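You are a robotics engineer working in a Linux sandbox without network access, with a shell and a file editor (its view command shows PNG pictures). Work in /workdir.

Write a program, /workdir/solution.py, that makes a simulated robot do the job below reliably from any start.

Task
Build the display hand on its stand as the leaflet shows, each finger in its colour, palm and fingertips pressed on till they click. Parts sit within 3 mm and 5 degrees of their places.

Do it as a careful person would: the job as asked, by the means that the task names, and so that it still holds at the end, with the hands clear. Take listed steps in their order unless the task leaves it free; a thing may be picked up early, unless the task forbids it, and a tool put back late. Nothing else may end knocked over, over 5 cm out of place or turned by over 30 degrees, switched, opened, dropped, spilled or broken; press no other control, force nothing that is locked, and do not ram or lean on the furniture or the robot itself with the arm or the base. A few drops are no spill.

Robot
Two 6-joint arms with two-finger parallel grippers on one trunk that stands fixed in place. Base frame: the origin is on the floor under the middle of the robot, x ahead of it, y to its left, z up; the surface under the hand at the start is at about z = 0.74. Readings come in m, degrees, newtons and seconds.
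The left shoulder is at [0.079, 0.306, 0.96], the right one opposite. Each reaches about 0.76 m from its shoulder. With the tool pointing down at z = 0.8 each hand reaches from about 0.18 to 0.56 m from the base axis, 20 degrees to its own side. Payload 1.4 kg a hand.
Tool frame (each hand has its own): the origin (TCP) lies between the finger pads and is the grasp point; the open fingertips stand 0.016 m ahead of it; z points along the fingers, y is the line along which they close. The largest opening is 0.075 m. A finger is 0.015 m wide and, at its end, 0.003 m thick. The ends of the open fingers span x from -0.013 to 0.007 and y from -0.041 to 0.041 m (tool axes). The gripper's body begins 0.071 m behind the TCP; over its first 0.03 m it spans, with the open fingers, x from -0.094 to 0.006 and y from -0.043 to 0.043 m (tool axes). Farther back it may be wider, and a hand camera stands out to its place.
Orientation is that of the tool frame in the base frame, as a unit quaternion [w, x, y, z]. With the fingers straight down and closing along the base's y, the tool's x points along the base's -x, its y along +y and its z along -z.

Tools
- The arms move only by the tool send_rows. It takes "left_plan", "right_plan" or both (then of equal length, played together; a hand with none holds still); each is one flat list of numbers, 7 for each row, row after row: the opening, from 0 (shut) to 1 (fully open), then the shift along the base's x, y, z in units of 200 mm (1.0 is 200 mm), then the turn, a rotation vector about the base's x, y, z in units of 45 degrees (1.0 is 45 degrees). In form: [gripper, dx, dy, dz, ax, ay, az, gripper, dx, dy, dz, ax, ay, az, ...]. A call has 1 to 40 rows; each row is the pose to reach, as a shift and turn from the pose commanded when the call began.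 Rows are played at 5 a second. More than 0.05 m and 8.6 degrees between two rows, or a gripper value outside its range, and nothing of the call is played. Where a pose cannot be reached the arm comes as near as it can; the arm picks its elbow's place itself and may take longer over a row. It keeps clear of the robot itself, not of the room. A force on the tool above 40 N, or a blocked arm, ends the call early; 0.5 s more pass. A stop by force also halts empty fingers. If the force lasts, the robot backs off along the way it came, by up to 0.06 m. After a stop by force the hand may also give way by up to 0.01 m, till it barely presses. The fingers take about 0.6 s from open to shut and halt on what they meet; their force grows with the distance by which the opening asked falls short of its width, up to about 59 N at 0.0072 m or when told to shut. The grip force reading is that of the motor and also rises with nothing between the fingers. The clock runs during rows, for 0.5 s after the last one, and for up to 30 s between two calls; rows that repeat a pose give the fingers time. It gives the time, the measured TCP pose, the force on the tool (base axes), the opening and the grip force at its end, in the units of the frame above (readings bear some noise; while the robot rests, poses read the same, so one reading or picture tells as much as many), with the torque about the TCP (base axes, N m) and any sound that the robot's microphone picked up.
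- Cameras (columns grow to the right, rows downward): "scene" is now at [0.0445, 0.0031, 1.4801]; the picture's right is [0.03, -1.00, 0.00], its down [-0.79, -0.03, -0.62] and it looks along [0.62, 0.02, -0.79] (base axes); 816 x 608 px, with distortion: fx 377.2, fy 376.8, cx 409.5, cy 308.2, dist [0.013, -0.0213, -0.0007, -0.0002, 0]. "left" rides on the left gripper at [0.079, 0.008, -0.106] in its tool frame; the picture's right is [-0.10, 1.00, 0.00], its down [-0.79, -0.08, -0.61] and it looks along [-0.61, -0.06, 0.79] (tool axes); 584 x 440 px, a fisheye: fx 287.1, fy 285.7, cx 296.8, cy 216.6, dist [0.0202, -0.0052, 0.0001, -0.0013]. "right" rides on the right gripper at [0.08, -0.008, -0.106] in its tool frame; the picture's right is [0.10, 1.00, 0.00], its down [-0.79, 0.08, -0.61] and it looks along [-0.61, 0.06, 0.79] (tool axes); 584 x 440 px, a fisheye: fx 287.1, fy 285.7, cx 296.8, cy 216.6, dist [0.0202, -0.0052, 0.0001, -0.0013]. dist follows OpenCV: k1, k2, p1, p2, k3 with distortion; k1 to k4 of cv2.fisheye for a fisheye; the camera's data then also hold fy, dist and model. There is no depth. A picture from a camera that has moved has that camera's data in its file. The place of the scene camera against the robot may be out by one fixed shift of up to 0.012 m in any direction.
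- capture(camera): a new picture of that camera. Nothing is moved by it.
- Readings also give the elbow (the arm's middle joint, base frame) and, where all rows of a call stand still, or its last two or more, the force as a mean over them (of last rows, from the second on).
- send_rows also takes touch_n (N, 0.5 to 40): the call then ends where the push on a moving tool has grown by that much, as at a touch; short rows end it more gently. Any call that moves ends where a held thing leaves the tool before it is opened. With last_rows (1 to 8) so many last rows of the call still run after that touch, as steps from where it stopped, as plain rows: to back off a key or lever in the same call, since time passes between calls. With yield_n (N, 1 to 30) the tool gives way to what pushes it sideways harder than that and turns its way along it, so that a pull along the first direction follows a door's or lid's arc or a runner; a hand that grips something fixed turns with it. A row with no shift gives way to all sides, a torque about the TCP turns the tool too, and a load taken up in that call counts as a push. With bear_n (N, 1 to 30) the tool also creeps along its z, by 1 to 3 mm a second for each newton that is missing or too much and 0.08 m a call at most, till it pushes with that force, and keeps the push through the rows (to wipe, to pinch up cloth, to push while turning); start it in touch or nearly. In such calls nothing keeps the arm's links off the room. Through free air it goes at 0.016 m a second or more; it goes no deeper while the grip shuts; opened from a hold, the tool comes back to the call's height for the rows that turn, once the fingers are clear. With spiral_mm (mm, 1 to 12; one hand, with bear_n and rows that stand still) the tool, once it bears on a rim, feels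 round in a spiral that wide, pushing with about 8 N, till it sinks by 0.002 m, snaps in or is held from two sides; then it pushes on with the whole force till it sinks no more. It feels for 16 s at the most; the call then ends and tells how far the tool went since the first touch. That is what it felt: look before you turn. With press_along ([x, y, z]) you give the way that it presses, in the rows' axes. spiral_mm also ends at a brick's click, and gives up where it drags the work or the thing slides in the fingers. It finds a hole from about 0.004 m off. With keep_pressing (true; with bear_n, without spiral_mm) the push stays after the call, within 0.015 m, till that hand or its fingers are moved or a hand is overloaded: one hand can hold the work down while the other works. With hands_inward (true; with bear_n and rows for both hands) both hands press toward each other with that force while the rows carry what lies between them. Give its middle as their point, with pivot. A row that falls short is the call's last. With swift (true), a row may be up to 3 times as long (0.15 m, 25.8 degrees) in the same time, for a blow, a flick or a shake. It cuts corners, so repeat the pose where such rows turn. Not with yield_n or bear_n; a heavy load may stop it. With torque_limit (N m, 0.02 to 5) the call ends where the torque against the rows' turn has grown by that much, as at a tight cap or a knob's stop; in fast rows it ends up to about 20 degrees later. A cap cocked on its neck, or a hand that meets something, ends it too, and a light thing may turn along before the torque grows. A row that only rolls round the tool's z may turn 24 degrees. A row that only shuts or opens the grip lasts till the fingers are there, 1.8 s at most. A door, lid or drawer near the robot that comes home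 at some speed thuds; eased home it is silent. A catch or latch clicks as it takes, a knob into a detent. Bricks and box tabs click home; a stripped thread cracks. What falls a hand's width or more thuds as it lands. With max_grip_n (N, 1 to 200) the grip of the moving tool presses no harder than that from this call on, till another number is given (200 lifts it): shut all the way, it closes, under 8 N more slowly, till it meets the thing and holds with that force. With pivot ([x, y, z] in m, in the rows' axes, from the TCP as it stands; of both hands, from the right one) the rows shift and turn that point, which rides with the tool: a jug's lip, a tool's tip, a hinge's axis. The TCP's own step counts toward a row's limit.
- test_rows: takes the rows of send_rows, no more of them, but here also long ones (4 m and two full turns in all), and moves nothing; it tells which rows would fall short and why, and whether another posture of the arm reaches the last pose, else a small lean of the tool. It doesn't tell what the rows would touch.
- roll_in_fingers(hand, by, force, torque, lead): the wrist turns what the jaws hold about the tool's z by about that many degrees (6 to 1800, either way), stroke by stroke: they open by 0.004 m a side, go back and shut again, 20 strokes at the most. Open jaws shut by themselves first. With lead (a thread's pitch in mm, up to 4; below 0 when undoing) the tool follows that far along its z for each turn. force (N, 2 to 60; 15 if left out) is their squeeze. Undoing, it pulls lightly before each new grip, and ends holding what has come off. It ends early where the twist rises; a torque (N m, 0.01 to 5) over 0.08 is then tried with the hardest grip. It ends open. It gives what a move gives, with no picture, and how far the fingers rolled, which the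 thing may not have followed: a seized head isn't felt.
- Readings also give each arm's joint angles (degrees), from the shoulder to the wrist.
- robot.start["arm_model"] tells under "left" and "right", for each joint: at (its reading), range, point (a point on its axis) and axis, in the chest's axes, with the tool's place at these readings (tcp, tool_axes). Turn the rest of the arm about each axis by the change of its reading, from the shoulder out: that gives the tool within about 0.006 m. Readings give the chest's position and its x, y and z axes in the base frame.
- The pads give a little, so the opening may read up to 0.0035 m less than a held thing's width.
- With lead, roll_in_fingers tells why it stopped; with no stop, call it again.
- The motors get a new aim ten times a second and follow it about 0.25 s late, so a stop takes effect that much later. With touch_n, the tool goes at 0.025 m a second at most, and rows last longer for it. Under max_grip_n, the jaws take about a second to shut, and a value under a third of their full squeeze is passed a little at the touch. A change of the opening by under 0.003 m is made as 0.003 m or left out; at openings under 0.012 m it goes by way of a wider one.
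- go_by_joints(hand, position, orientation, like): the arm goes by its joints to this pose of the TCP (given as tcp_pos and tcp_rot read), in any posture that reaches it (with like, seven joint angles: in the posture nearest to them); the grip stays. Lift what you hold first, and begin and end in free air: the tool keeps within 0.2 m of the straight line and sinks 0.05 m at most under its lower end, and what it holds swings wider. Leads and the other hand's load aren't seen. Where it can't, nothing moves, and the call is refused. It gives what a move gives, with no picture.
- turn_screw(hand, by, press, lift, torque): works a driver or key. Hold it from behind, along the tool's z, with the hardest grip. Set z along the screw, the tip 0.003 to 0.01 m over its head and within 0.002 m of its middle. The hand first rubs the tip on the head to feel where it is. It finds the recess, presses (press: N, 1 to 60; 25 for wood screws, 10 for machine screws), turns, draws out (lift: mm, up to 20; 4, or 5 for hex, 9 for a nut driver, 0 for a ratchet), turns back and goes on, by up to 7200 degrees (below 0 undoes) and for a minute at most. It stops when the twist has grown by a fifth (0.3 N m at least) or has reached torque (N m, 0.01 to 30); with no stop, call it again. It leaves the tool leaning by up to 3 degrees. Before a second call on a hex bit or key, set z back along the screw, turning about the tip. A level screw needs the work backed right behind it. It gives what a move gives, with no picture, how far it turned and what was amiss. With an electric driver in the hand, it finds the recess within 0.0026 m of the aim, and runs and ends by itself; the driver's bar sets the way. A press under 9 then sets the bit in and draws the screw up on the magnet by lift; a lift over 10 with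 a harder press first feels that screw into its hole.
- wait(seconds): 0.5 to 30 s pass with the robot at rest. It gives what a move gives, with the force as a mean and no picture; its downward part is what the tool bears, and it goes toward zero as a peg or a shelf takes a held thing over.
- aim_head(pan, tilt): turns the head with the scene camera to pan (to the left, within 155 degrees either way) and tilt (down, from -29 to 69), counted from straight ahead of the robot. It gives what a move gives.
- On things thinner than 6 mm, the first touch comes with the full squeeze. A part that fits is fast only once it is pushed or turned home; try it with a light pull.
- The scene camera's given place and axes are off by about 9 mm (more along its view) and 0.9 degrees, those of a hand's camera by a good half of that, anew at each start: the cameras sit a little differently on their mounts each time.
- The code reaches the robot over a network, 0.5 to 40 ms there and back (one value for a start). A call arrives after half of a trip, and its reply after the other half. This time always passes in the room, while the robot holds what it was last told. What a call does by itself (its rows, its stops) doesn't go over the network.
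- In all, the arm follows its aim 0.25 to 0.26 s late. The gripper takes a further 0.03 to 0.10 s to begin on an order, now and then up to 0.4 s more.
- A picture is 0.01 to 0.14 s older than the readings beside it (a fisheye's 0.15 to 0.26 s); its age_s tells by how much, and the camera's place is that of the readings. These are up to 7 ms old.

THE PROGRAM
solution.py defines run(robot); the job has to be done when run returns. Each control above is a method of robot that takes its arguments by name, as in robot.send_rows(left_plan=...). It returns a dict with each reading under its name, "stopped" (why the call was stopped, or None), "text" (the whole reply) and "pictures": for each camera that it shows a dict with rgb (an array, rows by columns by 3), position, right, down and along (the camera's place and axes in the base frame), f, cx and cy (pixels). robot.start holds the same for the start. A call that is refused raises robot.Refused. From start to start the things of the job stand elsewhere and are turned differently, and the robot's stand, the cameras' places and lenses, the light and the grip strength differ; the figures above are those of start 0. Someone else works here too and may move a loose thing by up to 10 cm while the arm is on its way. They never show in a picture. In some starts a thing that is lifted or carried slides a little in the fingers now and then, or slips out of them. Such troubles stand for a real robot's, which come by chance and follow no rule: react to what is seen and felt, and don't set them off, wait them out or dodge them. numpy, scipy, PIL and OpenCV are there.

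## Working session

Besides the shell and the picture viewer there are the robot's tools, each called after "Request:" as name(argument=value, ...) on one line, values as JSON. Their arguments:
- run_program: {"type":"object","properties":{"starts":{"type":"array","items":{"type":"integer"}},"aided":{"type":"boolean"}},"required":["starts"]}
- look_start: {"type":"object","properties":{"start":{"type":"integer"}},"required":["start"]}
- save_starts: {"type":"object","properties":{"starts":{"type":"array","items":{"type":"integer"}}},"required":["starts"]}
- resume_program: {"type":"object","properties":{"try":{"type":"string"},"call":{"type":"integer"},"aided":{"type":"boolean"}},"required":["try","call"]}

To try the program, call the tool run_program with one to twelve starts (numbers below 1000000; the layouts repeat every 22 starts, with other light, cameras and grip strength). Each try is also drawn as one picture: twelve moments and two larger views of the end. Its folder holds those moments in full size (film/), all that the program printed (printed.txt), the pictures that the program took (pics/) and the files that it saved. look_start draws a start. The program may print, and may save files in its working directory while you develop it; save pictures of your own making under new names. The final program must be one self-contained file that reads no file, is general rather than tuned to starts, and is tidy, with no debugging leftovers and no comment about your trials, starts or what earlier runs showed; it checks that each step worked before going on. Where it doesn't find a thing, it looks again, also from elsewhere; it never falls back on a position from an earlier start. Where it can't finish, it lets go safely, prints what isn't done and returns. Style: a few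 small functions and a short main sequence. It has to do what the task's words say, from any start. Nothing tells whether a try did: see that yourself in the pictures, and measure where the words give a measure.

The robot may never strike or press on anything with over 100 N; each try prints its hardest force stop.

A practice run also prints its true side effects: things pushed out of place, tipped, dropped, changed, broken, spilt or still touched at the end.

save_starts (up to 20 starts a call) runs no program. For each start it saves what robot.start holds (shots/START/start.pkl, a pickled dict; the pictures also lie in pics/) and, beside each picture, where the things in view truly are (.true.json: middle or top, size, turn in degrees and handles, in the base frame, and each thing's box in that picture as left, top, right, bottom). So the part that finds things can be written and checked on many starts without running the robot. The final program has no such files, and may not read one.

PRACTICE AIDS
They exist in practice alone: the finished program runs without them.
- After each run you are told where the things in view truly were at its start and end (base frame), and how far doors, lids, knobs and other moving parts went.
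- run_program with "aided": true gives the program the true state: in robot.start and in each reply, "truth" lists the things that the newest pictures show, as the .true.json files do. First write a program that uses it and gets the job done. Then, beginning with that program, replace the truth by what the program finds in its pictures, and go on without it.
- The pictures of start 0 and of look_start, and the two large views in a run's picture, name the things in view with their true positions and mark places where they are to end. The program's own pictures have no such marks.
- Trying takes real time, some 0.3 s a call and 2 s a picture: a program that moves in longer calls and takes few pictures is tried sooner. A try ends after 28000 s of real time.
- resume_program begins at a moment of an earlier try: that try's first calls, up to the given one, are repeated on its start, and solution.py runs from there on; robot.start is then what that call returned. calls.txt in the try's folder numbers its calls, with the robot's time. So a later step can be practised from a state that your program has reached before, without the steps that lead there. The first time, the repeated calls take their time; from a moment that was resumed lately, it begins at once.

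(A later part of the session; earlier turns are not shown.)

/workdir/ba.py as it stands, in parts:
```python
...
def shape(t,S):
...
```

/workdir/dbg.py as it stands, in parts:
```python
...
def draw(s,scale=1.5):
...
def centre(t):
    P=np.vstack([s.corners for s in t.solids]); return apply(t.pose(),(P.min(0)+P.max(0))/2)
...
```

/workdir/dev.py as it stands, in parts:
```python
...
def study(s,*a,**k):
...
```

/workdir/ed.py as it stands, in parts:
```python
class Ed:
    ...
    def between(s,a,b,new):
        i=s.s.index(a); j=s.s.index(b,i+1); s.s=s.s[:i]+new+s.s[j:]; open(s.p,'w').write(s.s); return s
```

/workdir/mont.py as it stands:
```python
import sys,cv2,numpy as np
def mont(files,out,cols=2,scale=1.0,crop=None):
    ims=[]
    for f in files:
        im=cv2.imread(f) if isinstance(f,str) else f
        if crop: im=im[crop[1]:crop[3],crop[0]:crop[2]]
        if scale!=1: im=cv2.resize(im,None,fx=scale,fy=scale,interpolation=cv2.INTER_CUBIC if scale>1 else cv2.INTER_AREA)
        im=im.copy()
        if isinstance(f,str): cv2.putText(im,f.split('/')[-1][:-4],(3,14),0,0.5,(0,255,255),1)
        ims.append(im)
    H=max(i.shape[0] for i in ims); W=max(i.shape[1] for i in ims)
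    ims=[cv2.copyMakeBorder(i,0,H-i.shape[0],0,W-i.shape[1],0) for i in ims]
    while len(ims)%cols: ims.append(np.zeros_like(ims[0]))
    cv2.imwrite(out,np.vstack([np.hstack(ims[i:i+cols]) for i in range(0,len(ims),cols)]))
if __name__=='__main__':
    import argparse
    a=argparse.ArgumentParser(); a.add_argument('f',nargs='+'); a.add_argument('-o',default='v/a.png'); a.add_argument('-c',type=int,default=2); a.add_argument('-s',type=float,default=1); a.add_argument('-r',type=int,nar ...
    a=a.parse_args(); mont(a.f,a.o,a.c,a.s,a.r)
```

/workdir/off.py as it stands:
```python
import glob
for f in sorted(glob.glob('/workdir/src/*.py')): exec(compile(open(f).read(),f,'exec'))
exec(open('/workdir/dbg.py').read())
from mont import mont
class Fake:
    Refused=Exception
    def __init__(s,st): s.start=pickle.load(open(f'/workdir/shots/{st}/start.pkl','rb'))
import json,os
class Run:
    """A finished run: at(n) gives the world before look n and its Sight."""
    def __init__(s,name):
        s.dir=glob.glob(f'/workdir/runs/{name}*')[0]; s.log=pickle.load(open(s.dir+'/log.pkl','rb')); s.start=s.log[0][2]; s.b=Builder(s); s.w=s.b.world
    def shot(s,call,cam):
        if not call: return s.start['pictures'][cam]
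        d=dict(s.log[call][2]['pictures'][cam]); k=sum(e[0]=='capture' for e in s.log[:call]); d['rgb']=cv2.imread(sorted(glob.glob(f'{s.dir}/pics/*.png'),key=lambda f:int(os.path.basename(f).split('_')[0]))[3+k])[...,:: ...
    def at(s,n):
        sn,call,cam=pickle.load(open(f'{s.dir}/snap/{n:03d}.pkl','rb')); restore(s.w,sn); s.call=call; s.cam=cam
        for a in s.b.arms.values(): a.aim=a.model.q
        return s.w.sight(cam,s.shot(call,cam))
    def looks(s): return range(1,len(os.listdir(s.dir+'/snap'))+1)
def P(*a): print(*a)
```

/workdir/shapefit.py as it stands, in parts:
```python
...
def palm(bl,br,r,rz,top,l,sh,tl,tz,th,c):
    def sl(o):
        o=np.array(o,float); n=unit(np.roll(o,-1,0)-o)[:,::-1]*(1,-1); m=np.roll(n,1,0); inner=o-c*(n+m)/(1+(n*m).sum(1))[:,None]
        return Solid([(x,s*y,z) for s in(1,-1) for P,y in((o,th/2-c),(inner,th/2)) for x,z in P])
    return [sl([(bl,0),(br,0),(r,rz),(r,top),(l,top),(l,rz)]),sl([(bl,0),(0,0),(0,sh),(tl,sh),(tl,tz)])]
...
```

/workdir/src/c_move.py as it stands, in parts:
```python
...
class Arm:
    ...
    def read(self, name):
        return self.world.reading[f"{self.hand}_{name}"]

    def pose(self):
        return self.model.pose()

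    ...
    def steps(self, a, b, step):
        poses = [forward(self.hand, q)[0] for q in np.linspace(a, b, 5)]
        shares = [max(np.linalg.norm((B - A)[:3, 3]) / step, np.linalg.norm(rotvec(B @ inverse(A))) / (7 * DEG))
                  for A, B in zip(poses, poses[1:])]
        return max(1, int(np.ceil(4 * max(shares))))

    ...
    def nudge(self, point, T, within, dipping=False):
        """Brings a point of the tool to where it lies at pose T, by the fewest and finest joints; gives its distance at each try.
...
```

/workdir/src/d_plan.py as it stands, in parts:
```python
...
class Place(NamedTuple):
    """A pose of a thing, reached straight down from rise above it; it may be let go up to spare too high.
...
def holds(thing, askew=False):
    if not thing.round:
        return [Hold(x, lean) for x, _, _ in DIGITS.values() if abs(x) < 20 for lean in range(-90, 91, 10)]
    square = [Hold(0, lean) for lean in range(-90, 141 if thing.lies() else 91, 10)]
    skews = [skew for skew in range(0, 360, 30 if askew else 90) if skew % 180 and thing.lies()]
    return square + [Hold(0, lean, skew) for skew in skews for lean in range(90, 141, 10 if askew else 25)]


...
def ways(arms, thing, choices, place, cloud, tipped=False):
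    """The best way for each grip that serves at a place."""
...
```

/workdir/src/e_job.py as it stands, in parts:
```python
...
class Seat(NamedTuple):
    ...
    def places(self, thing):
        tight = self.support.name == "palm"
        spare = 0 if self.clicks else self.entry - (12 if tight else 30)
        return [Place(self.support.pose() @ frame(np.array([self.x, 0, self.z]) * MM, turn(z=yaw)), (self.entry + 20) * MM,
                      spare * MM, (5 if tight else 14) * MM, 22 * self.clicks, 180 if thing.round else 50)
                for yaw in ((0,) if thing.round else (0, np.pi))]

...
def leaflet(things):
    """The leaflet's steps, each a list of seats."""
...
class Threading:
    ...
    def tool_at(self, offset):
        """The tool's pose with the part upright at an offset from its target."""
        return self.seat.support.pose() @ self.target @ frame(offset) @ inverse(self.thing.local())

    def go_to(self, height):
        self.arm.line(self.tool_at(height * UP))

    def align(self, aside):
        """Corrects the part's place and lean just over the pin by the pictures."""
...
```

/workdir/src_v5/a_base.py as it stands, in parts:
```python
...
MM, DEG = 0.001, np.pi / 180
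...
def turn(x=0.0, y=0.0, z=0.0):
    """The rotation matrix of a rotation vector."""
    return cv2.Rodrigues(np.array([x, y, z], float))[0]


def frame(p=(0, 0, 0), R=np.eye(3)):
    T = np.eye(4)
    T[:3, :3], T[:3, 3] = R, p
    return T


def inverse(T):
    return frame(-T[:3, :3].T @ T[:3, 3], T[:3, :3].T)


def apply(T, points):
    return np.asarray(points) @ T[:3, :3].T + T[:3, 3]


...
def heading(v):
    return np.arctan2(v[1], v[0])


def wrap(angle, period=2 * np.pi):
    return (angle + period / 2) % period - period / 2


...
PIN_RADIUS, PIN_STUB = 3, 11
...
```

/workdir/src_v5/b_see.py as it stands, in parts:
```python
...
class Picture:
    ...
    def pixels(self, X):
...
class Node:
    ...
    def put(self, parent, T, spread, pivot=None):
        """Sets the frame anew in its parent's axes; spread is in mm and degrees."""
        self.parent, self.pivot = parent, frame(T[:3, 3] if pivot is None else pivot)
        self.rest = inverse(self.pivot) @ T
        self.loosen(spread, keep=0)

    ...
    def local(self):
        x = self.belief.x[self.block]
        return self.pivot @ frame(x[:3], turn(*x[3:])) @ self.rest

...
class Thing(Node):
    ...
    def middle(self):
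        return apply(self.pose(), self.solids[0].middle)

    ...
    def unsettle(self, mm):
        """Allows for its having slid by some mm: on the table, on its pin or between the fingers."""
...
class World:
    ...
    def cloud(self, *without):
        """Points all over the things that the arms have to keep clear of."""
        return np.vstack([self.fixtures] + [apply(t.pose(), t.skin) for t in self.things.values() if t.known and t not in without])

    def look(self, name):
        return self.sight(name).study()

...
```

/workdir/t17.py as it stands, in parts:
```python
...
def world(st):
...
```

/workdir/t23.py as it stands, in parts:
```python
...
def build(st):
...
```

```bash
cd /workdir && d=runs/035_start34; awk '/MOVE palm/{on=1} on' $d/out.txt | sed 's/  */ /g'| cut -c1-150 | head -62; grep -h '"hand stand"\|hand stand' $d/*.txt | head -3 | cut -c1-300
```

```text
MOVE palm l30 seat 0 cost 0.1 0.1 h 0 from [ 0.48 -0.06] call 77
 look 28 call 82 l 7 min 0.77 d 1.0 0.11
 look 29 call 84 l 7 min 0.70 d 0.2 0.04
 nudge [2.2 0.92] rot 0.9
 look 30 call 88 l 7 min 0.79 d 0.5 0.11 held 0.79 d[ 0.72 -0.04 -1. ] [-0.12 0.64 0.04]
 took width 0.0049
 look 31 call 90 l 4 min 0.61 d 0.6 0.10 held 0.61 d[ 0.48 0.53 -0.67] [-0.2 0.4 -0.05]
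 look 32 call 92 l 4 min 0.67 d 0.9 0.14 held 0.67 d[ 0.21 -0.02 -0.33] [ 0.03 0.19 -0.04]
 look 33 call 93 s 12 min 0.66 d 0.0 0.00 held 0.66 d[-0.1 -0.12 0.2 ] [ 0.04 -0.06 -0.03]
 nudge [3.88 0.25] rot 0.9
 look 34 call 95 l 4 min 0.66 d 0.3 0.05 held 0.66 d[ 0.03 0.12 -0.18] [-0.03 0.04 0.02]
 look 35 call 96 s 12 min 0.71 d 0.0 0.00 held 0.71 d[-0.06 -0.1 0.12] [ 0.03 -0.04 -0.03]
 nudge [0.38] rot 0.8
 dip [1.07 0.28 0.85]
 wiggle [ 0.58 -0.35 0.96]
 MISS (0, 0) [ 1.54 0.33 23.16] [0.1, -1.3, 6.0]
 look 36 call 101 l 5 min 0.48 d 0.5 0.10 held 0.68 d[ 0.23 0.13 -0.28] [-0.03 0.17 0.04]
 look 37 call 102 s 12 min 0.58 d 0.0 0.00 held 0.58 d[-0.07 -0.11 0.14] [ 0.04 -0.05 -0.03]
 nudge [1.78 0.64] rot 1.2
 look 38 call 104 l 4 min 0.69 d 0.4 0.10 held 0.69 d[ 0.03 0.1 -0.15] [-0.04 0.02 0.01]
 look 39 call 105 s 12 min 0.73 d 0.0 0.00 held 0.73 d[-0.04 -0.09 0.08] [ 0.03 -0.02 -0.02]
 nudge [0.16] rot 1.2
 dip [ 1.2 -0.44 1.19]
 wiggle [ 0.51 -0.53 0.91]
 MISS (0, 0) [ 1.59 -0.44 23.18] [0.1, -1.4, 5.6]
 look 40 call 110 l 4 min 0.68 d 0.4 0.08 held 0.68 d[ 0.66 0.07 -0.46] [-0.02 0.27 0. ]
 look 41 call 111 s 12 min 0.75 d 0.0 0.00 held 0.75 d[-0.05 -0.08 0.09] [ 0.03 -0.03 -0.03]
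 nudge [5.34 2.64 0.2 ] rot 0.4
 look 42 call 114 l 3 min 0.70 d 0.6 0.13 held 0.70 d[ 0.05 0.07 -0.16] [-0.02 -0.05 0.02]
 look 43 call 115 s 12 min 0.77 d 0.0 0.00 held 0.77 d[-0.09 -0.06 0.09] [ 0.02 -0.04 -0.03]
 nudge [0.83] rot 0.5
 dip [2.24 2.12 1.61]
 wiggle [-0.04 1.73 1.21]
 MISS (0, 2.5) [ 0.68 1.52 23.41] [2.1, -1.8, 5.3]
 look 44 call 120 l 5 min 0.52 d 0.7 0.12 held 0.70 d[ 0.41 0.15 -0.34] [-0.04 0.15 0.05]
 look 45 call 121 s 12 min 0.68 d 0.0 0.00 held 0.68 d[-0.09 -0.12 0.15] [ 0.04 -0.06 -0.04]
 nudge [6.18 0.37] rot 0.6
 look 46 call 123 l 4 min 0.71 d 0.7 0.12 held 0.71 d[ 0.22 0.06 -0.27] [-0.02 0.05 0. ]
 look 47 call 124 s 11 min 0.75 d 0.0 0.00 held 0.75 d[ 0. -0.07 0.04] [ 0.03 -0.01 -0.02]
 nudge [0.32] rot 0.6
 dip [ 2.04 -4.12 2.08]
 wiggle [ 1.69 -3.67 1.38]
 MISS (0, -2.5) [ 2.6 -3.1 23.66] [-0.1, 0.5, 4.3]
 look 48 call 129 l 4 min 0.72 d 0.8 0.11 held 0.72 d[ 0.09 0.09 -0.2 ] [-0.04 0.02 0.01]
 look 49 call 130 s 11 min 0.72 d 0.0 0.00 held 0.72 d[-0.08 -0.08 0.1 ] [ 0.02 -0.03 -0.04]
 nudge [4.91 1.87 0.82] rot 1.1
 look 50 call 133 l 3 min 0.72 d 0.2 0.06 held 0.72 d[ 0.15 0.01 -0.16] [0.01 0.05 0.01]
 look 51 call 134 s 11 min 0.78 d 0.0 0.00 held 0.78 d[-0.06 -0.06 0.06] [ 0.02 -0.02 -0.02]
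 nudge [0.93 0.44] rot 1.3
 look 52 call 136 l 3 min 0.73 d 0.2 0.04 held 0.73 d[-0.02 0.04 -0.07] [-0.01 -0.03 0.02]
 look 53 call 137 s 11 min 0.75 d 0.0 0.00 held 0.75 d[-0.04 -0.06 0.06] [ 0.02 -0.02 -0.03]
 nudge [0.27] rot 1.3
 dip [1.69 0.14 1.35]
 wiggle [ 1.15 -0.07 0.93]
 MISS (2.5, 0) [ 2.39 0.42 23.6 ] [1.0, -1.6, 5.2]
 look 54 call 142 l 5 min 0.46 d 1.4 0.20 held 0.73 d[ 0.17 0.09 -0.11] [-0.04 0.09 -0.02]
 look 55 call 143 s 12 min 0.80 d 0.0 0.00 held 0.80 d[ 0.77 -2.42 -0.58] [ 0.85 0.05 -0.69]
 nudge [1.63 0.62] rot 0.9
 look 56 call 145 l 4 min 0.65 d 1.4 0.19 held 0.65 d[-0.91 2.19 0.99] [-0.72 -0.18 0.67]
 look 57 call 146 s 12 min 0.78 d 0.0 0.00 held 0.78 d[-0.06 -0.07 0.13] [ 0.03 -0.04 -0.03]
 nudge [0.34] rot 0.5
 dip [-2.41 0.76 -3.35]
```

```bash
cd /workdir && cat > t60.py <<'E'
exec(open('off.py').read())
R=Run(sys.argv[1]); ims=[]
for n in map(int,sys.argv[2:]):
    s=R.at(n); s.study(); w=R.w; t=w.things['palm']; st=w.things['stand']
    tr={x['name']:x for x in R.log[R.call][2].get('truth',[])}
    if 'palm' in tr and 'hand stand' in tr:
        p,q=tr['palm'],tr['hand stand']; Rz=turn(z=q['yaw']*DEG)
        d=Rz.T@(np.array(p['centre'])-q['centre']); e=st.pose()[:3,:3].T@(centre(t)-centre(st)); 
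        if Rz[:,0]@st.pose()[:3,0]<0: d[:2]*=-1
        rel=inverse(st.pose())@t.pose()
        print(n,R.cam,'true',d/MM,'yaw %.1f'%wrap(p['yaw']-q['yaw'],180),'tilt',p['tilt'],'est',e/MM,'yaw %.1f'%(wrap(heading(rel[:3,0]),np.pi)/DEG),'lean',rel[:2,2]/DEG,'foot',rel[:3,3]/MM)
    im=draw(s,2)
    if R.cam=='scene':
        uv=s.picture.pixels(apply(inverse(s.camera.pose()),t.pose()[:3,3])).astype(int); im=draw(s,7); x,y=uv*7; im=im[max(y-500,0):y+380,max(x-584,0):x+584]
    ims.append(im)
H=max(i.shape[0] for i in ims); W=max(i.shape[1] for i in ims)
ims=[cv2.copyMakeBorder(i,0,H-i.shape[0],0,W-i.shape[1],0) for i in ims]
while len(ims)%2: ims.append(ims[0]*0)
cv2.imwrite('v/a.png',cv2.resize(np.vstack([np.hstack(ims[i:i+2]) for i in range(0,len(ims),2)]),None,fx=float(os.environ.get('S',.7)),fy=float(os.environ.get('S',.7)),interpolation=cv2.INTER_AREA))
E
OMP_NUM_THREADS=1 python3 t60.py 035_start34 34 35 56 57
```

```text
34 left true [ 10.99   0.38 109.  ] yaw -1.0 tilt 1 est [ 11.04   0.26 109.91] yaw -0.8 lean [-0.24  0.22] foot [-1.17  0.17 77.86]
35 scene true [ 10.99   0.38 109.  ] yaw -1.0 tilt 1 est [ 10.99   0.34 109.78] yaw -0.8 lean [-0.2   0.17] foot [-1.27  0.3  77.74]
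56 left true [ 11.99   0.42 112.  ] yaw 0.0 tilt 1 est [ 13.07   0.58 113.79] yaw -0.5 lean [0.04 0.03] foot [ 0.52  0.66 81.8 ]
57 scene true [ 11.99   0.42 112.  ] yaw 0.0 tilt 1 est [ 13.     0.61 113.68] yaw -0.5 lean [ 0.07 -0.02] foot [ 0.41  0.74 81.7 ]
```

View /workdir/v/a.png

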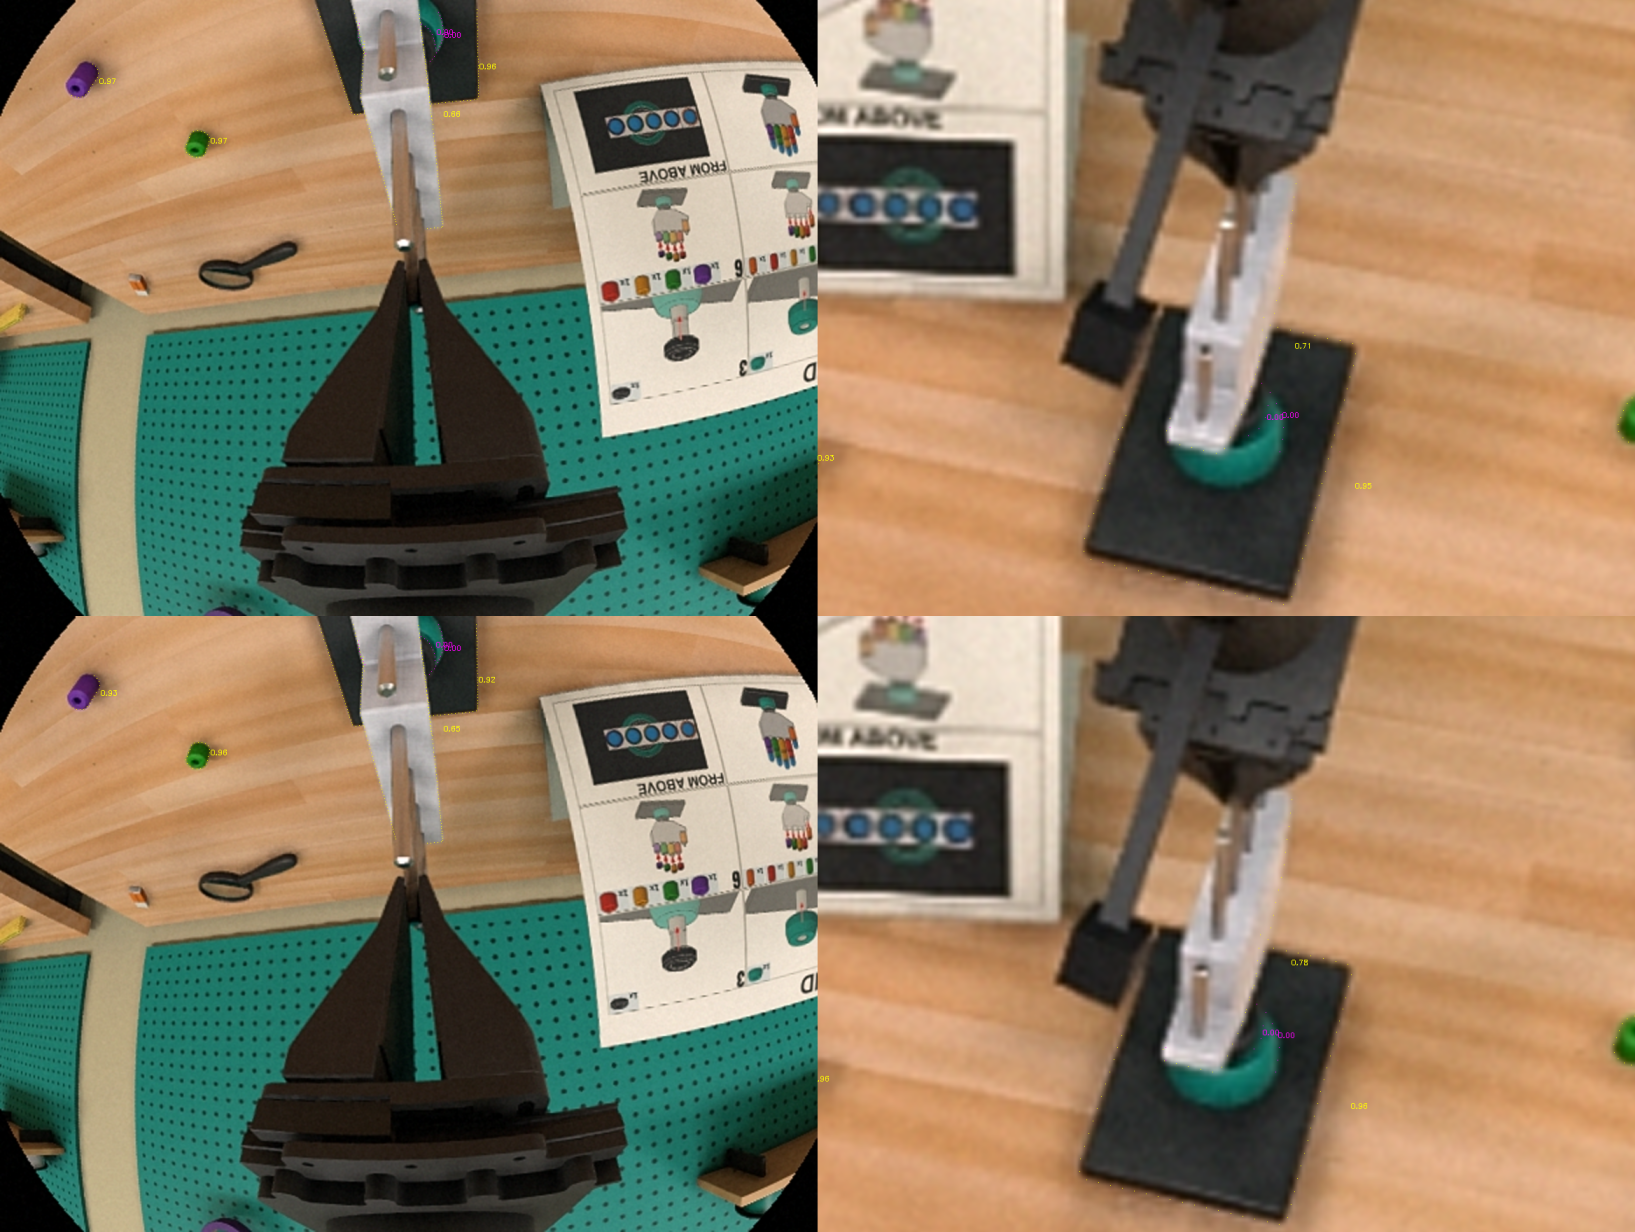

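```bash
cd /workdir && cat t56.py; OMP_NUM_THREADS=1 python3 t56.py 035_start38 right 73 86; for d in runs/03[1-5]_*; do awk -v D=$(basename $d) '/^MOVE/{on=($2=="palm")} on&&/click (True|False)/{printf "%s %s %s; ",D,$2,$4}' $d/out.txt; done; echo; cat runs/035*/out.txt | grep nudge | awk '{gsub(/[][]/," "); if($2>6) print}' | sed 's/  */ /g' | head -40
```

```text
from off import *
r=Run(sys.argv[1]); h=sys.argv[2]
for n in range(int(sys.argv[3]),int(sys.argv[4])+1):
    k,kw,x=r.log[n]
    if k=='capture': print(n,'look'); continue
    q=joint_reading(x,h); print(n,q/DEG,np.array(x[h+'_tcp_pos'])*1000,x[h+'_width'],x[h+'_wrist_force'],len(kw.get(h+'_plan',[]))//7)
73 look
74 [17.02 57.91 42.52 23.12 -8.   -2.9 ] [694.8 -83.8 946.3] 0.0199 [-7.2, -1.5, -1.8] 13
75 look
76 look
77 [16.98 58.49 52.9  12.3  -8.5  -3.2 ] [693.7 -83.4 895.5] 0.0199 [10.9, 2.9, 0.0] 4
78 look
79 [16.92 57.92 49.48 14.57 -8.5  -2.3 ] [698.8 -81.8 920.5] 0.0199 [-3.9, -1.7, -0.5] 2
80 [16.92 59.64 48.48 16.76 -8.6  -2.3 ] [694.3 -82.9 901.7] 0.0199 [-4.8, -0.8, -0.8] 2
81 [ 15.84  59.81  48.73  16.43 -12.91  -4.  ] [693.6 -84.7 900.1] 0.0199 [3.3, 1.2, -0.1] 2
82 [ 14.69  59.7   49.32  16.12 -17.    -5.8 ] [692.4 -88.4 899.4] 0.0199 [2.3, -0.4, 0.1] 2
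83 [ 14.6   59.54  49.11  14.79 -17.39  -3.3 ] [695.9 -85.5 907. ] 0.0199 [-3.4, -1.1, 1.1] 2
84 [ 14.6   59.6   48.89  13.99 -16.9   -3.7 ] [699.6 -86.3 910.2] 0.0051 [1.0, -0.6, 0.5] 2
85 [ 14.51  58.51  39.97  23.26 -17.19  -3.2 ] [698.7 -86.4 960.9] 0.0051 [-4.3, -1.3, -2.7] 6
86 look
032_start16 True 9:0.7,17:0.9,R,17:0.3,22:0.4,28:-3.5; 033_start5 True 9:1.3,17:1.7,R,17:1.7,22:1.7,28:0.4; 034_start0 True 9:1.7,17:1.4,R,17:1.5,22:1.6,28:0.3; 034_start16 True 9:1.9,17:1.5,R,17:0.6,22:0.6,28:-5.1; 034_start19 True 9:1.4,17:1.9,R,17:-0.0,22:0.4,28:-0.7; 034_start24 True 9:1.3,17:1.5,R,17:1.6,22:1.5,28:-0.0; 034_start26 True 9:2.2,17:2.1,R,17:1.7,22:1.4,28:0.5; 034_start28 True 9:1.2,17:0.7,R,17:0.9,22:-0.1; 034_start29 True 9:1.6,17:1.4,R,17:1.0,22:-0.9; 034_start30 True 9:1.9,17:1.9,R,17:1.7,22:0.8; 034_start32 True 9:2.2,17:1.4,R,17:1.6,22:1.7,28:0.3; 034_start33 True 9:0.8,17:0.1,R,17:-1.6,22:-0.6,28:-2.8; 034_start42 True 9:3.9,17:3.7,R,17:4.3,22:3.5,28:2.7; 034_start5 True 9:1.2,17:1.6,R,17:1.8,22:1.7,28:0.4; 035_start16 True 9:2.1,17:1.5,R,17:3.2,22:3.3,28:-1.2; 035_start23 True 9:2.5,17:2.3,R,17:2.2,22:2.2,28:0.8; 035_start25 True 9:1.5,17:1.7,R,17:2.1,22:0.1; 035_start31 True 9:1.8,17:1.9,R,17:2.0,22:2.0,28:0.8; 035_start34 True 9:2.9,17:3.4,R,17:4.2,22:4.5,28:2.9; 035_start35 True 9:1.8,17:1.5,R,17:2.0,22:1.6,28:0.5; 035_start36 True 9:1.8,17:1.5,R,17:0.8,22:0.7,28:-0.6; 035_start37 True 9:1.8,17:1.9,R,17:2.2,22:1.9,28:0.7; 035_start39 True 9:1.4,17:1.5,R,17:1.1,22:1.8,28:0.5; 035_start40 True 9:1.3,17:1.1,R,17:1.3,22:0.5; 035_start60 True 9:1.8,17:1.1,R,17:2.5,22:2.3,28:-1.3; 
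 nudge 10.6 1.23 0.65 rot 1.3
 nudge 6.18 0.37 rot 0.6
 nudge 6.61 0.34 rot 0.6
 nudge 11.09 14.51 4.49 6.14 7.48 1.53 rot 7.3
```

```bash
cd /workdir && cat t23.py | cut -c1-240; ls shots | tr '\n' ' '; cat ed.py
```

```text
exec(open('off.py').read())
def build(st):
    R=Fake(st); b=Builder(R); w=b.world
    for c in('scene','left','right','scene'): w.sight(c,R.start['pictures'][c]).study()
    w.fixtures=w.sight('scene',R.start['pictures']['scene']).upright_card()
    seen={}
    for c in('scene','left','right'):
        d=json.load(open(f'shots/{st}/pics/000_{c}.true.json'))
        for t in (d if isinstance(d,list) else d.get('things',d)): seen[tuple(t['centre'])]=t
    truth=list(seen.values()); _,G=compare(truth,w)
    for t in w.things.values():
        if t.known: t.lay(G@t.pose())
    for n,t in true_map(truth,w).items():
        th=w.things[n]
        if 'tip' in n and np.linalg.norm(th.middle()-t['centre'])>.03: continue
        Rm=turn(z=t['yaw']*DEG) if not th.round else turn(z=t['yaw']*DEG)@turn(y=np.pi/2) if t['tilt']>45 else np.eye(3)
        Pn=np.vstack([s.corners for s in th.solids]); T=frame(np.array(t['centre'])-Rm@((Pn.min(0)+Pn.max(0))/2),Rm); T[2,3]=TABLE-(th.solids[0].corners@Rm[2]).min(); th.lay(T)
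    for a in w.arms.values(): w.belief.x[a.base]=0; w.belief.x[a.errors]=0
    b.area=ConvexHull([t.middle()[:2] for t in w.things.values() if t.known]).equations
    for t in w.things.values(): t.may_lie=True
    return b
out=[]
def short(n): s=n.split(); return s[0][0]+s[1][0] if len(s)==3 else s[-1][0]
def carry(b,m,seat=None):
    g=m.grip; target=m.put.tool@inverse(m.take.tool)@m.take.place.T
    s=f"{short(m.thing.name)}:{g.hand[0]}{g.hold.lean}"+(f'/{g.hold.skew}' if g.hold.skew else '')
    if seat: m.thing.put(seat.support,inverse(seat.support.pose())@target,[0]*6); s+='(%.1f)'%m.cost
    else: m.thing.lay(m.put.place.T); s+='>' if m.put.place.T[2,2]>.5 else '~'
    if not seat or m.cost>1.2 or 'tip' in m.thing.name: out.append(s)
Builder.carry=carry
def drag(b,t,arm,st): out.append("DRAG %s %s %s %s"%(short(t.name),arm.hand[0],st[1][:3,2],(apply(st[1],16*MM*UP)-t.middle())*1000)); t.lay(frame((st[-1]-st[1])[:3,3]*.5)@t.pose())
Builder.drag=drag; Builder.check=lambda *a:True; Builder.overview=lambda s:0; Builder.view=lambda *a:0
if __name__=='__main__':
  for st in map(int,sys.argv[1:]):
    t0=time.time(); b=build(st); out.clear()
    try: b.clear_site()
    except Stuck as e: out.append('CLEAR '+str(e))
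    out.append('|')
    for seats in leaflet(b.things):
        while b.empty(seats):
            try: b.do_step(seats)
            except Stuck as e:
                t=[t for t in b.world.loose() if t.name.startswith(b.empty(seats)[0].part)][0]; s=b.empty(seats)[0]
                out.append('?'+short(t.name) if 'found' in str(e) else 'STUCK '+str(e)+str(t.middle())); t.put(s.support,inverse(s.support.pose())@s.places(t)[0].T,[0]*6); t.known=True; t.lost=False
    print(st,'%.0fs'%(time.time()-t0),' '.join(out),flush=True)
0 1 10 11 12 13 14 15 16 17 18 19 2 20 21 3 4 5 6 7 8 9 class Ed:
    def __init__(s,p): s.p='/workdir/'+p; s.s=open(s.p).read()
    def __call__(s,a,b):
        assert s.s.count(a)==1,(s.s.count(a),a); s.s=s.s.replace(a,b); open(s.p,'w').write(s.s); return s
    def between(s,a,b,new):
        i=s.s.index(a); j=s.s.index(b,i+1); s.s=s.s[:i]+new+s.s[j:]; open(s.p,'w').write(s.s); return s
```

```bash
cd /workdir && cat > t61.py <<'E'
src=open('t23.py').read().split("if __name__")[0]; exec(src)
for st in map(int,sys.argv[1:]):
    b=build(st); steps=leaflet(b.things); palm=b.things['palm']
    for s in steps[0]+steps[1]: t=b.things[s.part]; t.put(s.support,frame((0,0,s.z*MM)),[0]*6); t.known=True
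    seat=steps[2][0]; line=[]
    best={}
    for g in seat.places(palm):
        for k,w in ways(b.arms.values(),palm,holds(palm),g._replace(lean=90),b.world.cloud(palm)).items():
            key=k.hand[0]+str(k.hold.lean); best[key]=min(best.get(key,9),w.cost)
    tk={}
    for k,w in ways(b.arms.values(),palm,holds(palm),Place(palm.pose()),b.world.cloud(palm)).items():
        key=k.hand[0]+str(k.hold.lean); tk[key]=min(tk.get(key,9),w.cost)
    f=lambda d:' '.join('%s:%.1f'%(k,v) for k,v in sorted(d.items(),key=lambda kv:(kv[0][0],int(kv[0][1:]))) if int(k[1:])<=50)
    print(st,b.things['stand'].middle()[:2],'PUT',f(best),'\n     TAKE',f(tk),flush=True)
E
(OMP_NUM_THREADS=1 python3 t61.py $(seq 0 10) > /tmp/a.txt 2>&1 &) ; OMP_NUM_THREADS=1 python3 t61.py $(seq 11 21) > /tmp/b.txt 2>&1; sleep 5; cat /tmp/a.txt /tmp/b.txt
```

```text
0 [ 0.48 -0.04] PUT l-70:1.6 l-60:1.3 l-50:1.1 l-40:1.0 l-30:0.9 l-20:1.4 l30:0.1 l40:0.1 l50:0.2 r-80:2.0 r-70:1.4 r-60:1.2 r-50:1.1 r-40:0.9 r-30:0.8 r-20:0.9 r20:0.1 r30:0.1 r40:0.1 r50:0.3 
     TAKE r40:0.1 r50:0.2
1 [0.49 0.06] PUT l-70:1.2 l-60:0.7 l-50:0.6 l-40:0.6 l-30:0.8 l-20:1.0 l-10:1.2 l20:0.1 l30:0.1 l40:0.1 l50:0.2 r-80:1.5 r-70:1.0 r-60:1.1 r-50:1.8 r30:0.2 r40:0.1 r50:0.2 
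     TAKE l-60:1.2 l-50:1.0 l40:0.1 l50:0.2 r-60:0.8 r-50:0.4 r-40:0.3 r-30:0.2 r-20:0.2 r-10:0.2 r0:0.1 r10:0.0 r20:0.0 r30:0.1 r40:0.1 r50:0.2
2 [0.28 0.19] PUT l-80:0.8 l-70:0.6 l-60:0.5 l-50:0.4 l-40:0.3 l-30:0.2 l-20:0.2 l-10:0.1 l0:0.0 l10:0.0 l20:0.0 l30:0.2 l40:0.3 l50:0.4 r-20:1.9 r30:0.1 r40:0.1 r50:0.3 
     TAKE l50:0.6 r-70:1.2 r-60:0.5 r-50:0.4 r-40:0.3 r-30:0.2 r-20:0.2 r-10:0.2 r0:0.1 r10:0.0 r20:0.0 r30:0.1 r40:0.1 r50:0.2
3 [0.43 0.19] PUT l-80:1.3 l-70:0.8 l-60:0.7 l-50:0.6 l-40:0.3 l-30:0.3 l-20:0.2 l-10:0.2 l0:0.3 l10:0.0 l20:0.0 l30:0.1 l40:0.1 l50:0.2 r40:0.8 r50:0.2 
     TAKE l50:0.2 r-80:1.5 r-70:0.9 r-60:0.8 r-50:0.6 r-40:0.5 r-30:0.4 r-20:0.4 r-10:0.5 r0:0.1 r10:0.0 r20:0.0 r30:0.1 r40:0.1 r50:0.2
4 [0.48 0.05] PUT l-20:1.0 l20:0.1 l30:0.1 l40:0.1 l50:0.2 r-70:1.3 r-60:0.8 r-50:0.6 r-40:0.6 r-30:0.7 r-20:2.3 r30:0.1 r40:0.1 r50:0.2 
     TAKE l50:0.6 r-80:1.4 r-70:1.0 r-60:1.0 r30:0.3 r40:0.1 r50:0.2
5 [0.51 0.08] PUT l-70:1.0 l-60:0.7 l-50:0.6 l-40:0.6 l-30:0.9 l-20:1.0 l-10:1.7 l20:0.0 l30:0.1 l40:0.1 l50:0.2 r-80:1.8 r40:0.2 r50:0.2 
     TAKE r50:0.4
6 [0.49 0.05] PUT l-70:1.4 l-60:0.9 l-50:0.7 l-40:0.7 l-30:0.6 l-20:0.7 l-10:1.6 l20:0.0 l30:0.1 l40:0.1 l50:0.2 r30:0.4 r40:0.1 r50:0.2 
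     TAKE l50:0.5 r-20:0.9 r-10:1.3 r20:0.2 r30:0.1 r40:0.1 r50:0.2
7 [0.46 0.01] PUT l-80:1.5 l-70:0.9 l-60:0.7 l-50:0.6 l-40:0.5 l-30:0.5 l-20:0.7 l20:0.1 l30:0.1 l40:0.1 l50:0.2 r-80:1.2 r-70:0.7 r-60:0.6 r-50:0.4 r-40:0.4 r-30:0.4 r20:0.3 r30:0.1 r40:0.1 r50:0.2 
     TAKE r-70:1.3 r-60:1.2 r-20:1.3 r30:0.1 r40:0.1 r50:0.2
8 [ 0.35 -0.14] PUT l-60:1.1 l-50:0.8 l-40:0.7 l-30:0.7 l-20:1.2 l30:0.1 l40:0.2 l50:0.3 r-80:1.7 r-70:1.5 r-60:1.7 r-50:1.2 r-40:0.8 r-30:0.4 r-20:0.3 r-10:0.3 r0:0.1 r10:0.0 r20:0.0 r30:0.1 r40:0.1 r50:0.3 
     TAKE l50:0.3 r-60:0.7 r-50:0.4 r-40:0.3 r-30:0.2 r-20:0.2 r-10:0.2 r0:0.2 r10:0.0 r20:0.0 r30:0.1 r40:0.1 r50:0.2
9 [0.39 0.27] PUT l-70:1.3 l-60:0.5 l-50:0.4 l-40:0.3 l-30:0.2 l-20:0.2 l-10:0.1 l0:0.1 l10:0.0 l20:0.0 l30:0.1 l40:0.1 l50:0.4 r50:0.3 
     TAKE l-80:1.6 l-70:0.8 l-60:0.6 l-50:0.5 l-40:0.5 l-30:1.2 l-20:1.5 l30:0.1 l40:0.1 l50:0.2 r-40:1.9 r40:0.1 r50:0.2
11 [0.39 0.22] PUT l-60:0.9 l-50:0.5 l-40:0.3 l-30:0.2 l-20:0.2 l-10:0.1 l0:0.1 l10:0.0 l20:0.0 l30:0.1 l40:0.1 l50:0.4 r40:0.3 r50:0.2 
     TAKE r30:0.1 r40:0.1 r50:0.2
12 [0.53 0.08] PUT l-80:1.3 l-70:0.7 l-60:0.6 l-50:0.5 l-40:0.4 l-30:0.4 l-20:1.1 l20:0.3 l30:0.1 l40:0.1 l50:0.2 r-60:1.6 r40:0.2 r50:0.2 
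     TAKE l-80:1.7 l-70:0.8 l-60:0.6 l-50:0.5 l-40:0.4 l-30:0.5 l30:0.1 l40:0.1 l50:0.2 r-20:0.7 r-10:0.3 r0:0.6 r10:0.4 r20:0.0 r30:0.1 r40:0.1 r50:0.2
13 [ 0.41 -0.11] PUT l-80:2.7 l-70:1.5 l-60:1.5 l-50:1.2 l-40:1.0 l-30:1.1 l-20:1.7 l30:0.1 l40:0.1 l50:0.2 r-80:1.9 r-70:1.1 r-60:0.8 r-50:0.6 r-40:0.6 r-30:0.6 r-20:0.7 r-10:0.3 r0:0.3 r10:0.0 r20:0.0 r30:0.1 r40:0.1 r50:0.3 
     TAKE r40:0.2 r50:0.2
14 [0.52 0.03] PUT l-70:1.5 l-60:1.2 l-50:0.9 l-40:0.7 l-30:0.8 l-20:1.3 l30:0.1 l40:0.1 l50:0.2 r30:0.7 r40:0.1 r50:0.2 
     TAKE r-80:1.8 r-70:1.4 r40:0.2 r50:0.2
15 [ 0.34 -0.11] PUT l-30:3.7 l-20:0.9 l-10:1.3 l20:0.0 l30:0.1 l40:0.1 l50:0.2 r-80:1.0 r-70:0.7 r-60:0.5 r-50:0.4 r-40:0.3 r-30:0.3 r-20:0.2 r-10:0.2 r0:0.1 r10:0.0 r20:0.0 r30:0.1 r40:0.2 r50:0.3 
     TAKE r50:0.5
16 [0.52 0.14] PUT l-80:2.0 l-70:1.4 l-60:1.2 l-50:0.9 l-40:0.8 l-30:0.8 l-20:0.8 l-10:0.9 l20:0.0 l30:0.1 l40:0.1 l50:0.2 r50:0.2 
     TAKE 
17 [ 0.48 -0.03] PUT l-80:1.3 l-70:0.7 l-60:0.6 l-50:0.5 l-40:0.5 l30:0.1 l40:0.1 l50:0.2 r-80:2.0 r-70:1.0 r-60:0.8 r-50:0.6 r-40:0.5 r-30:0.5 r-20:0.7 r-10:1.7 r20:0.1 r30:0.1 r40:0.1 r50:0.2 
     TAKE r-30:0.8 r-20:0.6 r-10:0.3 r0:0.4 r10:0.1 r20:0.0 r30:0.1 r40:0.1 r50:0.2
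18 [ 0.45 -0.09] PUT l-80:2.0 l-70:1.6 l-60:1.7 l-50:1.4 l-40:1.1 l-30:1.6 l30:0.2 l40:0.1 l50:0.2 r-80:2.1 r-70:1.0 r-60:0.7 r-50:0.6 r-40:0.5 r-30:0.5 r-20:0.6 r-10:0.4 r0:0.7 r10:0.2 r20:0.0 r30:0.1 r40:0.2 r50:0.2 
     TAKE r-70:0.8 r-60:0.6 r-50:0.5 r-40:0.4 r-30:0.4 r-20:0.4 r-10:0.5 r20:0.0 r30:0.1 r40:0.1 r50:0.2
19 [0.5  0.04] PUT l-70:1.5 l-60:0.9 l-50:0.7 l-40:0.6 l-30:0.6 l-20:0.7 l20:0.4 l30:0.1 l40:0.2 l50:0.2 r-80:2.0 r-70:1.5 r-60:1.3 r-50:1.2 r-40:1.7 r30:0.2 r40:0.1 r50:0.3 
     TAKE r50:0.4
20 [ 0.47 -0.12] PUT l-80:2.1 l40:0.1 l50:0.2 r-80:1.8 r-70:0.9 r-60:0.7 r-50:0.6 r-40:0.4 r-30:0.4 r-20:0.4 r-10:0.6 r0:1.2 r10:0.2 r20:0.0 r30:0.1 r40:0.1 r50:0.2 
     TAKE r-70:1.2 r-60:0.8 r-50:0.6 r-40:0.5 r-30:0.5 r-20:0.6 r-10:0.4 r0:0.7 r10:0.7 r20:0.0 r30:0.1 r40:0.2 r50:0.2
21 [0.53 0.03] PUT l-80:2.0 l-70:1.0 l-60:0.8 l-50:0.7 l-40:0.7 l-30:1.5 l30:0.1 l40:0.1 l50:0.2 r-70:1.2 r-60:0.8 r-50:0.7 r-40:1.5 r30:0.5 r40:0.1 r50:0.2 
     TAKE r40:0.2 r50:0.2
```

```bash
cd /workdir && cat > t62.py <<'E'
exec(open('off.py').read())
ims=[]
for a in sys.argv[1:]:
    r,n=a.split(':'); R=Run(r); s=R.at(int(n)); h,sat,v=s.picture.hsv
    im=np.clip(s.picture.rgb[...,::-1]*255,0,255).astype(np.uint8)
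    m=cv2.applyColorMap(np.clip(sat/0.4*255,0,255).astype(np.uint8),cv2.COLORMAP_JET); m[v<.3]=0
    ims.append(np.vstack([im[:260,100:480],m[:260,100:480]]))
cv2.imwrite('v/a.png',np.hstack(ims))
E
grep -A8 'MOVE palm.*seat' runs/035_start{16,60,25,37}/out.txt | grep held | cut -c1-70; OMP_NUM_THREADS=1 python3 t62.py 035_start38:32 035_start16:33 035_start60:33 035_start25:33 
```

```text
runs/035_start16/out.txt-  look 27 call 78 r 1 min 0.81 d 0.0 0.00 hel
runs/035_start16/out.txt-  look 28 call 80 r 3 min 0.47 d 0.8 0.12 hel
runs/035_start16/out.txt-  look 29 call 82 r 3 min 0.57 d 0.4 0.05 hel
runs/035_start16/out.txt-  look 30 call 83 s 12 min 0.79 d 0.0 0.00 he
runs/035_start60/out.txt-  look 28 call 80 r 1 min 0.76 d 0.0 0.01 hel
runs/035_start60/out.txt-  look 29 call 82 r 3 min 0.51 d 2.9 0.40 hel
runs/035_start60/out.txt-  look 30 call 84 r 3 min 0.52 d 2.3 0.31 hel
runs/035_start60/out.txt-  look 31 call 85 s 12 min 0.63 d 0.0 0.00 he
runs/035_start25/out.txt-  look 33 call 104 r 1 min 0.83 d 0.0 0.01 he
runs/035_start25/out.txt-  look 34 call 106 r 3 min 0.57 d 0.6 0.11 he
runs/035_start25/out.txt-  look 35 call 108 r 3 min 0.66 d 1.7 0.26 he
runs/035_start25/out.txt-  look 36 call 109 s 7 min 0.77 d 0.0 0.00 he
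runs/035_start37/out.txt-  look 35 call 96 r 1 min 0.80 d 0.1 0.01 hel
runs/035_start37/out.txt-  look 36 call 98 r 7 min 0.73 d 1.2 0.24 hel
runs/035_start37/out.txt-  look 37 call 100 r 7 min 0.79 d 0.8 0.25 he
```

View /workdir/v/a.png

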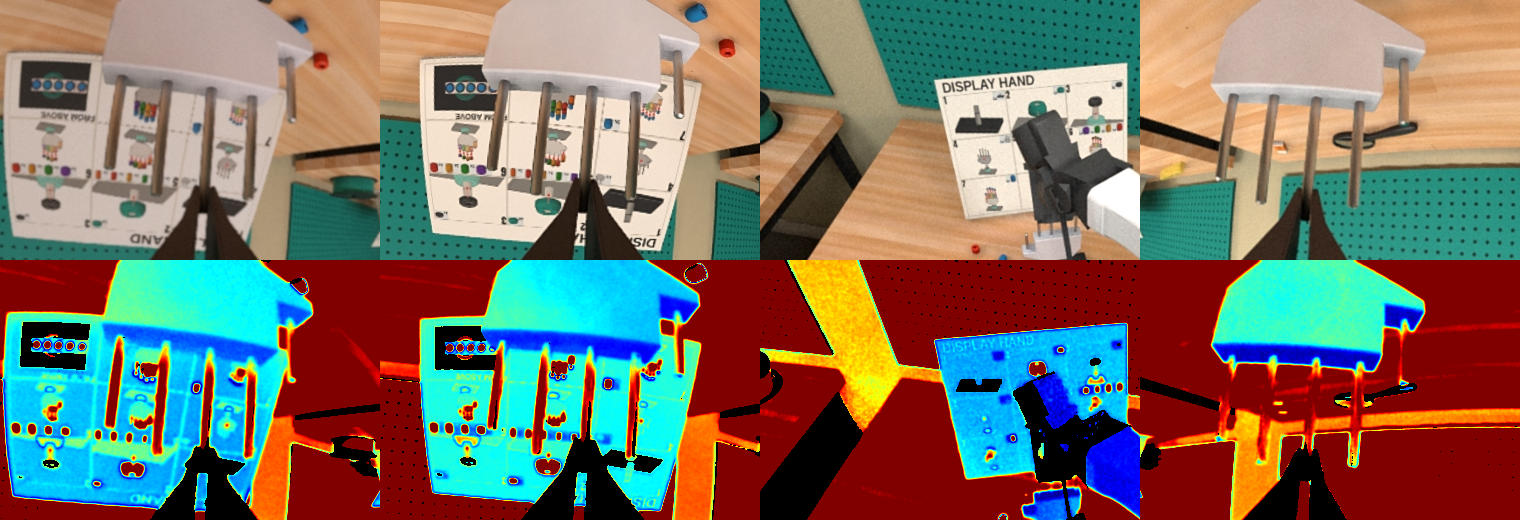

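```bash
cd /workdir && cp -r src src_v6 && python3 - <<'E'
from ed import Ed
e=Ed('src/e_job.py')
e('''# Rounds of pushes, in newtons, for a part that has to click.
PUSHES = [(9, 17), (17, 22, 28), (22, 28, 33), (28, 33, 33)]''','''# Rounds of pushes, in newtons, for the parts that have to click.
PUSHES = {"palm": [(9, 22, 28, 33), (28, 33, 36)], "fingertip": [(9, 17), (17, 22, 28), (22, 28, 33), (28, 33, 33)]}''')
e('''    clicks: bool = False

''','''
    @property
    def clicks(self):
        return self.part in PUSHES

''')
e('180 if thing.round else 50)','180 if thing.round else 40)')
e('TENON_TOP - z, part == "palm")]','TENON_TOP - z)]')
e('foot + sum(lengths), PIN_STUB, True)','foot + sum(lengths), PIN_STUB)')
e('for forces in PUSHES:','for forces in PUSHES[self.seat.part]:')
e.between('    def align(self, aside):','    def press_home','''    def align(self, aside):
        """Corrects the part's place and lean just over the pin by the pictures; true if it showed in them."""
        for _ in range(4):
            self.thing.unsettle(0.3)
            shows = [self.thing in self.arm.world.look(camera) for camera in [self.arm.hand] + ["scene"] * self.seat.clicks]
            leans = self.thing.pose()[2, 2] < np.cos(2.5 * DEG)
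            if leans:
                self.go_to(self.entry + 7 * MM)
            mouth = self.tool_at(np.r_[np.multiply(aside, MM), self.entry])
            if self.arm.nudge(self.thing.local()[:3, 3], mouth, 0.9 * MM, dipping=True)[0] < 0.9 * MM and not leans:
                break
        return any(shows)

''')
e('''        self.align(aside)
        mouth''','''        if not self.align(aside) and not self.thing.round:
            return False
        mouth''')
E
for d in runs/035_*; do grep -B7 'NOT TAKEN' $d/out.txt | sed 's/  */ /g' | cut -c1-130 | awk -v D=$(basename $d) '/^MOVE/{buf=""} {buf=buf"\n"$0} /NOT TAKEN/{print D buf; buf=""}'; done
```

```text
035_start31
MOVE fingertip 4 l-90 stop[ 0.3 -0.01]lying cost 0.3 4.2 h 0 from [0.31 0.15] call 420
 look 145 call 424 l 2 min 0.59 d 0.7 0.17 lost ['fingertip 4']
 look 146 call 425 s 1 min 0.97 d 0.0 0.00
 NOT TAKEN width 0.0167
035_start35
MOVE short green segment r10 seat 12 cost 0.1 0.2 h 14 from [ 0.46 -0.3 ] call 275
 look 92 call 279 r 5 min 0.72 d 0.8 0.09
 NOT TAKEN width 0.0175
035_start35
MOVE short green segment r10 seat 12 cost 0.1 0.2 h 14 from [ 0.44 -0.34] call 279
 look 93 call 281 r 4 min 0.71 d 0.3 0.07
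 NOT TAKEN width 0.0175
035_start36
MOVE palm l80 stop[0.42 0.48]up cost 1.0 0.9 h 0 from [ 0.64 -0.18] call 83
 look 30 call 87 l 0 min 0.00 d 0.0 0.00
 look 31 call 88 s 10 min 0.90 d 0.0 0.00
 look 32 call 89 l 0 min 0.00 d 0.0 0.00
 NOT TAKEN width 0.0526
035_start36
MOVE palm l80 stop[0.42 0.48]up cost 1.0 0.9 h 0 from [ 0.64 -0.18] call 89
 look 33 call 91 l 0 min 0.00 d 0.0 0.00
 look 34 call 92 s 10 min 0.85 d 0.0 0.00
 look 35 call 93 l 0 min 0.00 d 0.0 0.00
 NOT TAKEN width 0.0526
035_start37
MOVE long orange segment l30 seat -62 cost 0.1 0.2 h 14 from [0.43 0.33] call 120
 look 43 call 123 l 6 min 0.71 d 1.4 0.15
 NOT TAKEN width 0.0518
035_start37
MOVE long orange segment l30 seat -62 cost 0.1 0.2 h 14 from [0.49 0.31] call 123
 look 44 call 125 l 4 min 0.87 d 0.8 0.13
 NOT TAKEN width 0.0518
```

```bash
cd /workdir && grep -n 'MOVE\|FREE\|DRAG\|NOW\|took\|TAKEN' runs/035_start36/out.txt | sed 's/  */ /g' | head -24 | cut -c1-150
```

```text
10:MOVE long purple segment r50 stop[ 0.44 -0.1 ]up cost 0.4 0.4 h 0 from [0.66 0. ] call 20
15: took width 0.0197
18: NOW long purple segment [ 0.44 -0.1 0.75] [0. 0. 1.] 
20:FREE fingertip 5 [0.68 0.09 0.75] call 37
21:DRAG fingertip 5 left [0.68 0.09 0.75] call 37
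24: NOW [0.64 0.08 0.75] False
25:MOVE fingertip 5 l130/120 stop[ 0.36 -0.03]lying cost 1.2 1.2 h 0 from [0.64 0.08] call 45
30: took width 0.0221
33: NOW fingertip 5 [ 0.36 -0.01 0.75] [0.03 1. 0. ] 
35:MOVE cuff l30 seat 0 cost 0.5 0.1 h 7 from [0.42 0.5 ] call 59
40: took width 0.0526
53:FREE wrist ring [ 0.67 -0.06 0.75] call 83
54:MOVE palm l80 stop[0.42 0.48]up cost 1.0 0.9 h 0 from [ 0.64 -0.18] call 83
58: NOT TAKEN width 0.0526
59: NOW palm [ 0.64 -0.18 0.77] [0. 0. 1.] 
61:FREE wrist ring [ 0.67 -0.06 0.75] call 89
62:MOVE palm l80 stop[0.42 0.48]up cost 1.0 0.9 h 0 from [ 0.64 -0.18] call 89
66: NOT TAKEN width 0.0526
67: NOW palm [ 0.64 -0.18 0.77] [0. 0. 1.] 
69:FREE wrist ring [ 0.67 -0.06 0.75] call 93
70:MOVE palm l80 stop[0.42 0.48]up cost 1.0 0.9 h 0 from [ 0.64 -0.18] call 93
76: took width 0.0053
79: NOW palm [0.43 0.48 0.77] [0. 0. 1.] 
81:MOVE wrist ring r40 seat 0 cost 0.9 0.6 h 0 from [ 0.67 -0.06] call 109
```

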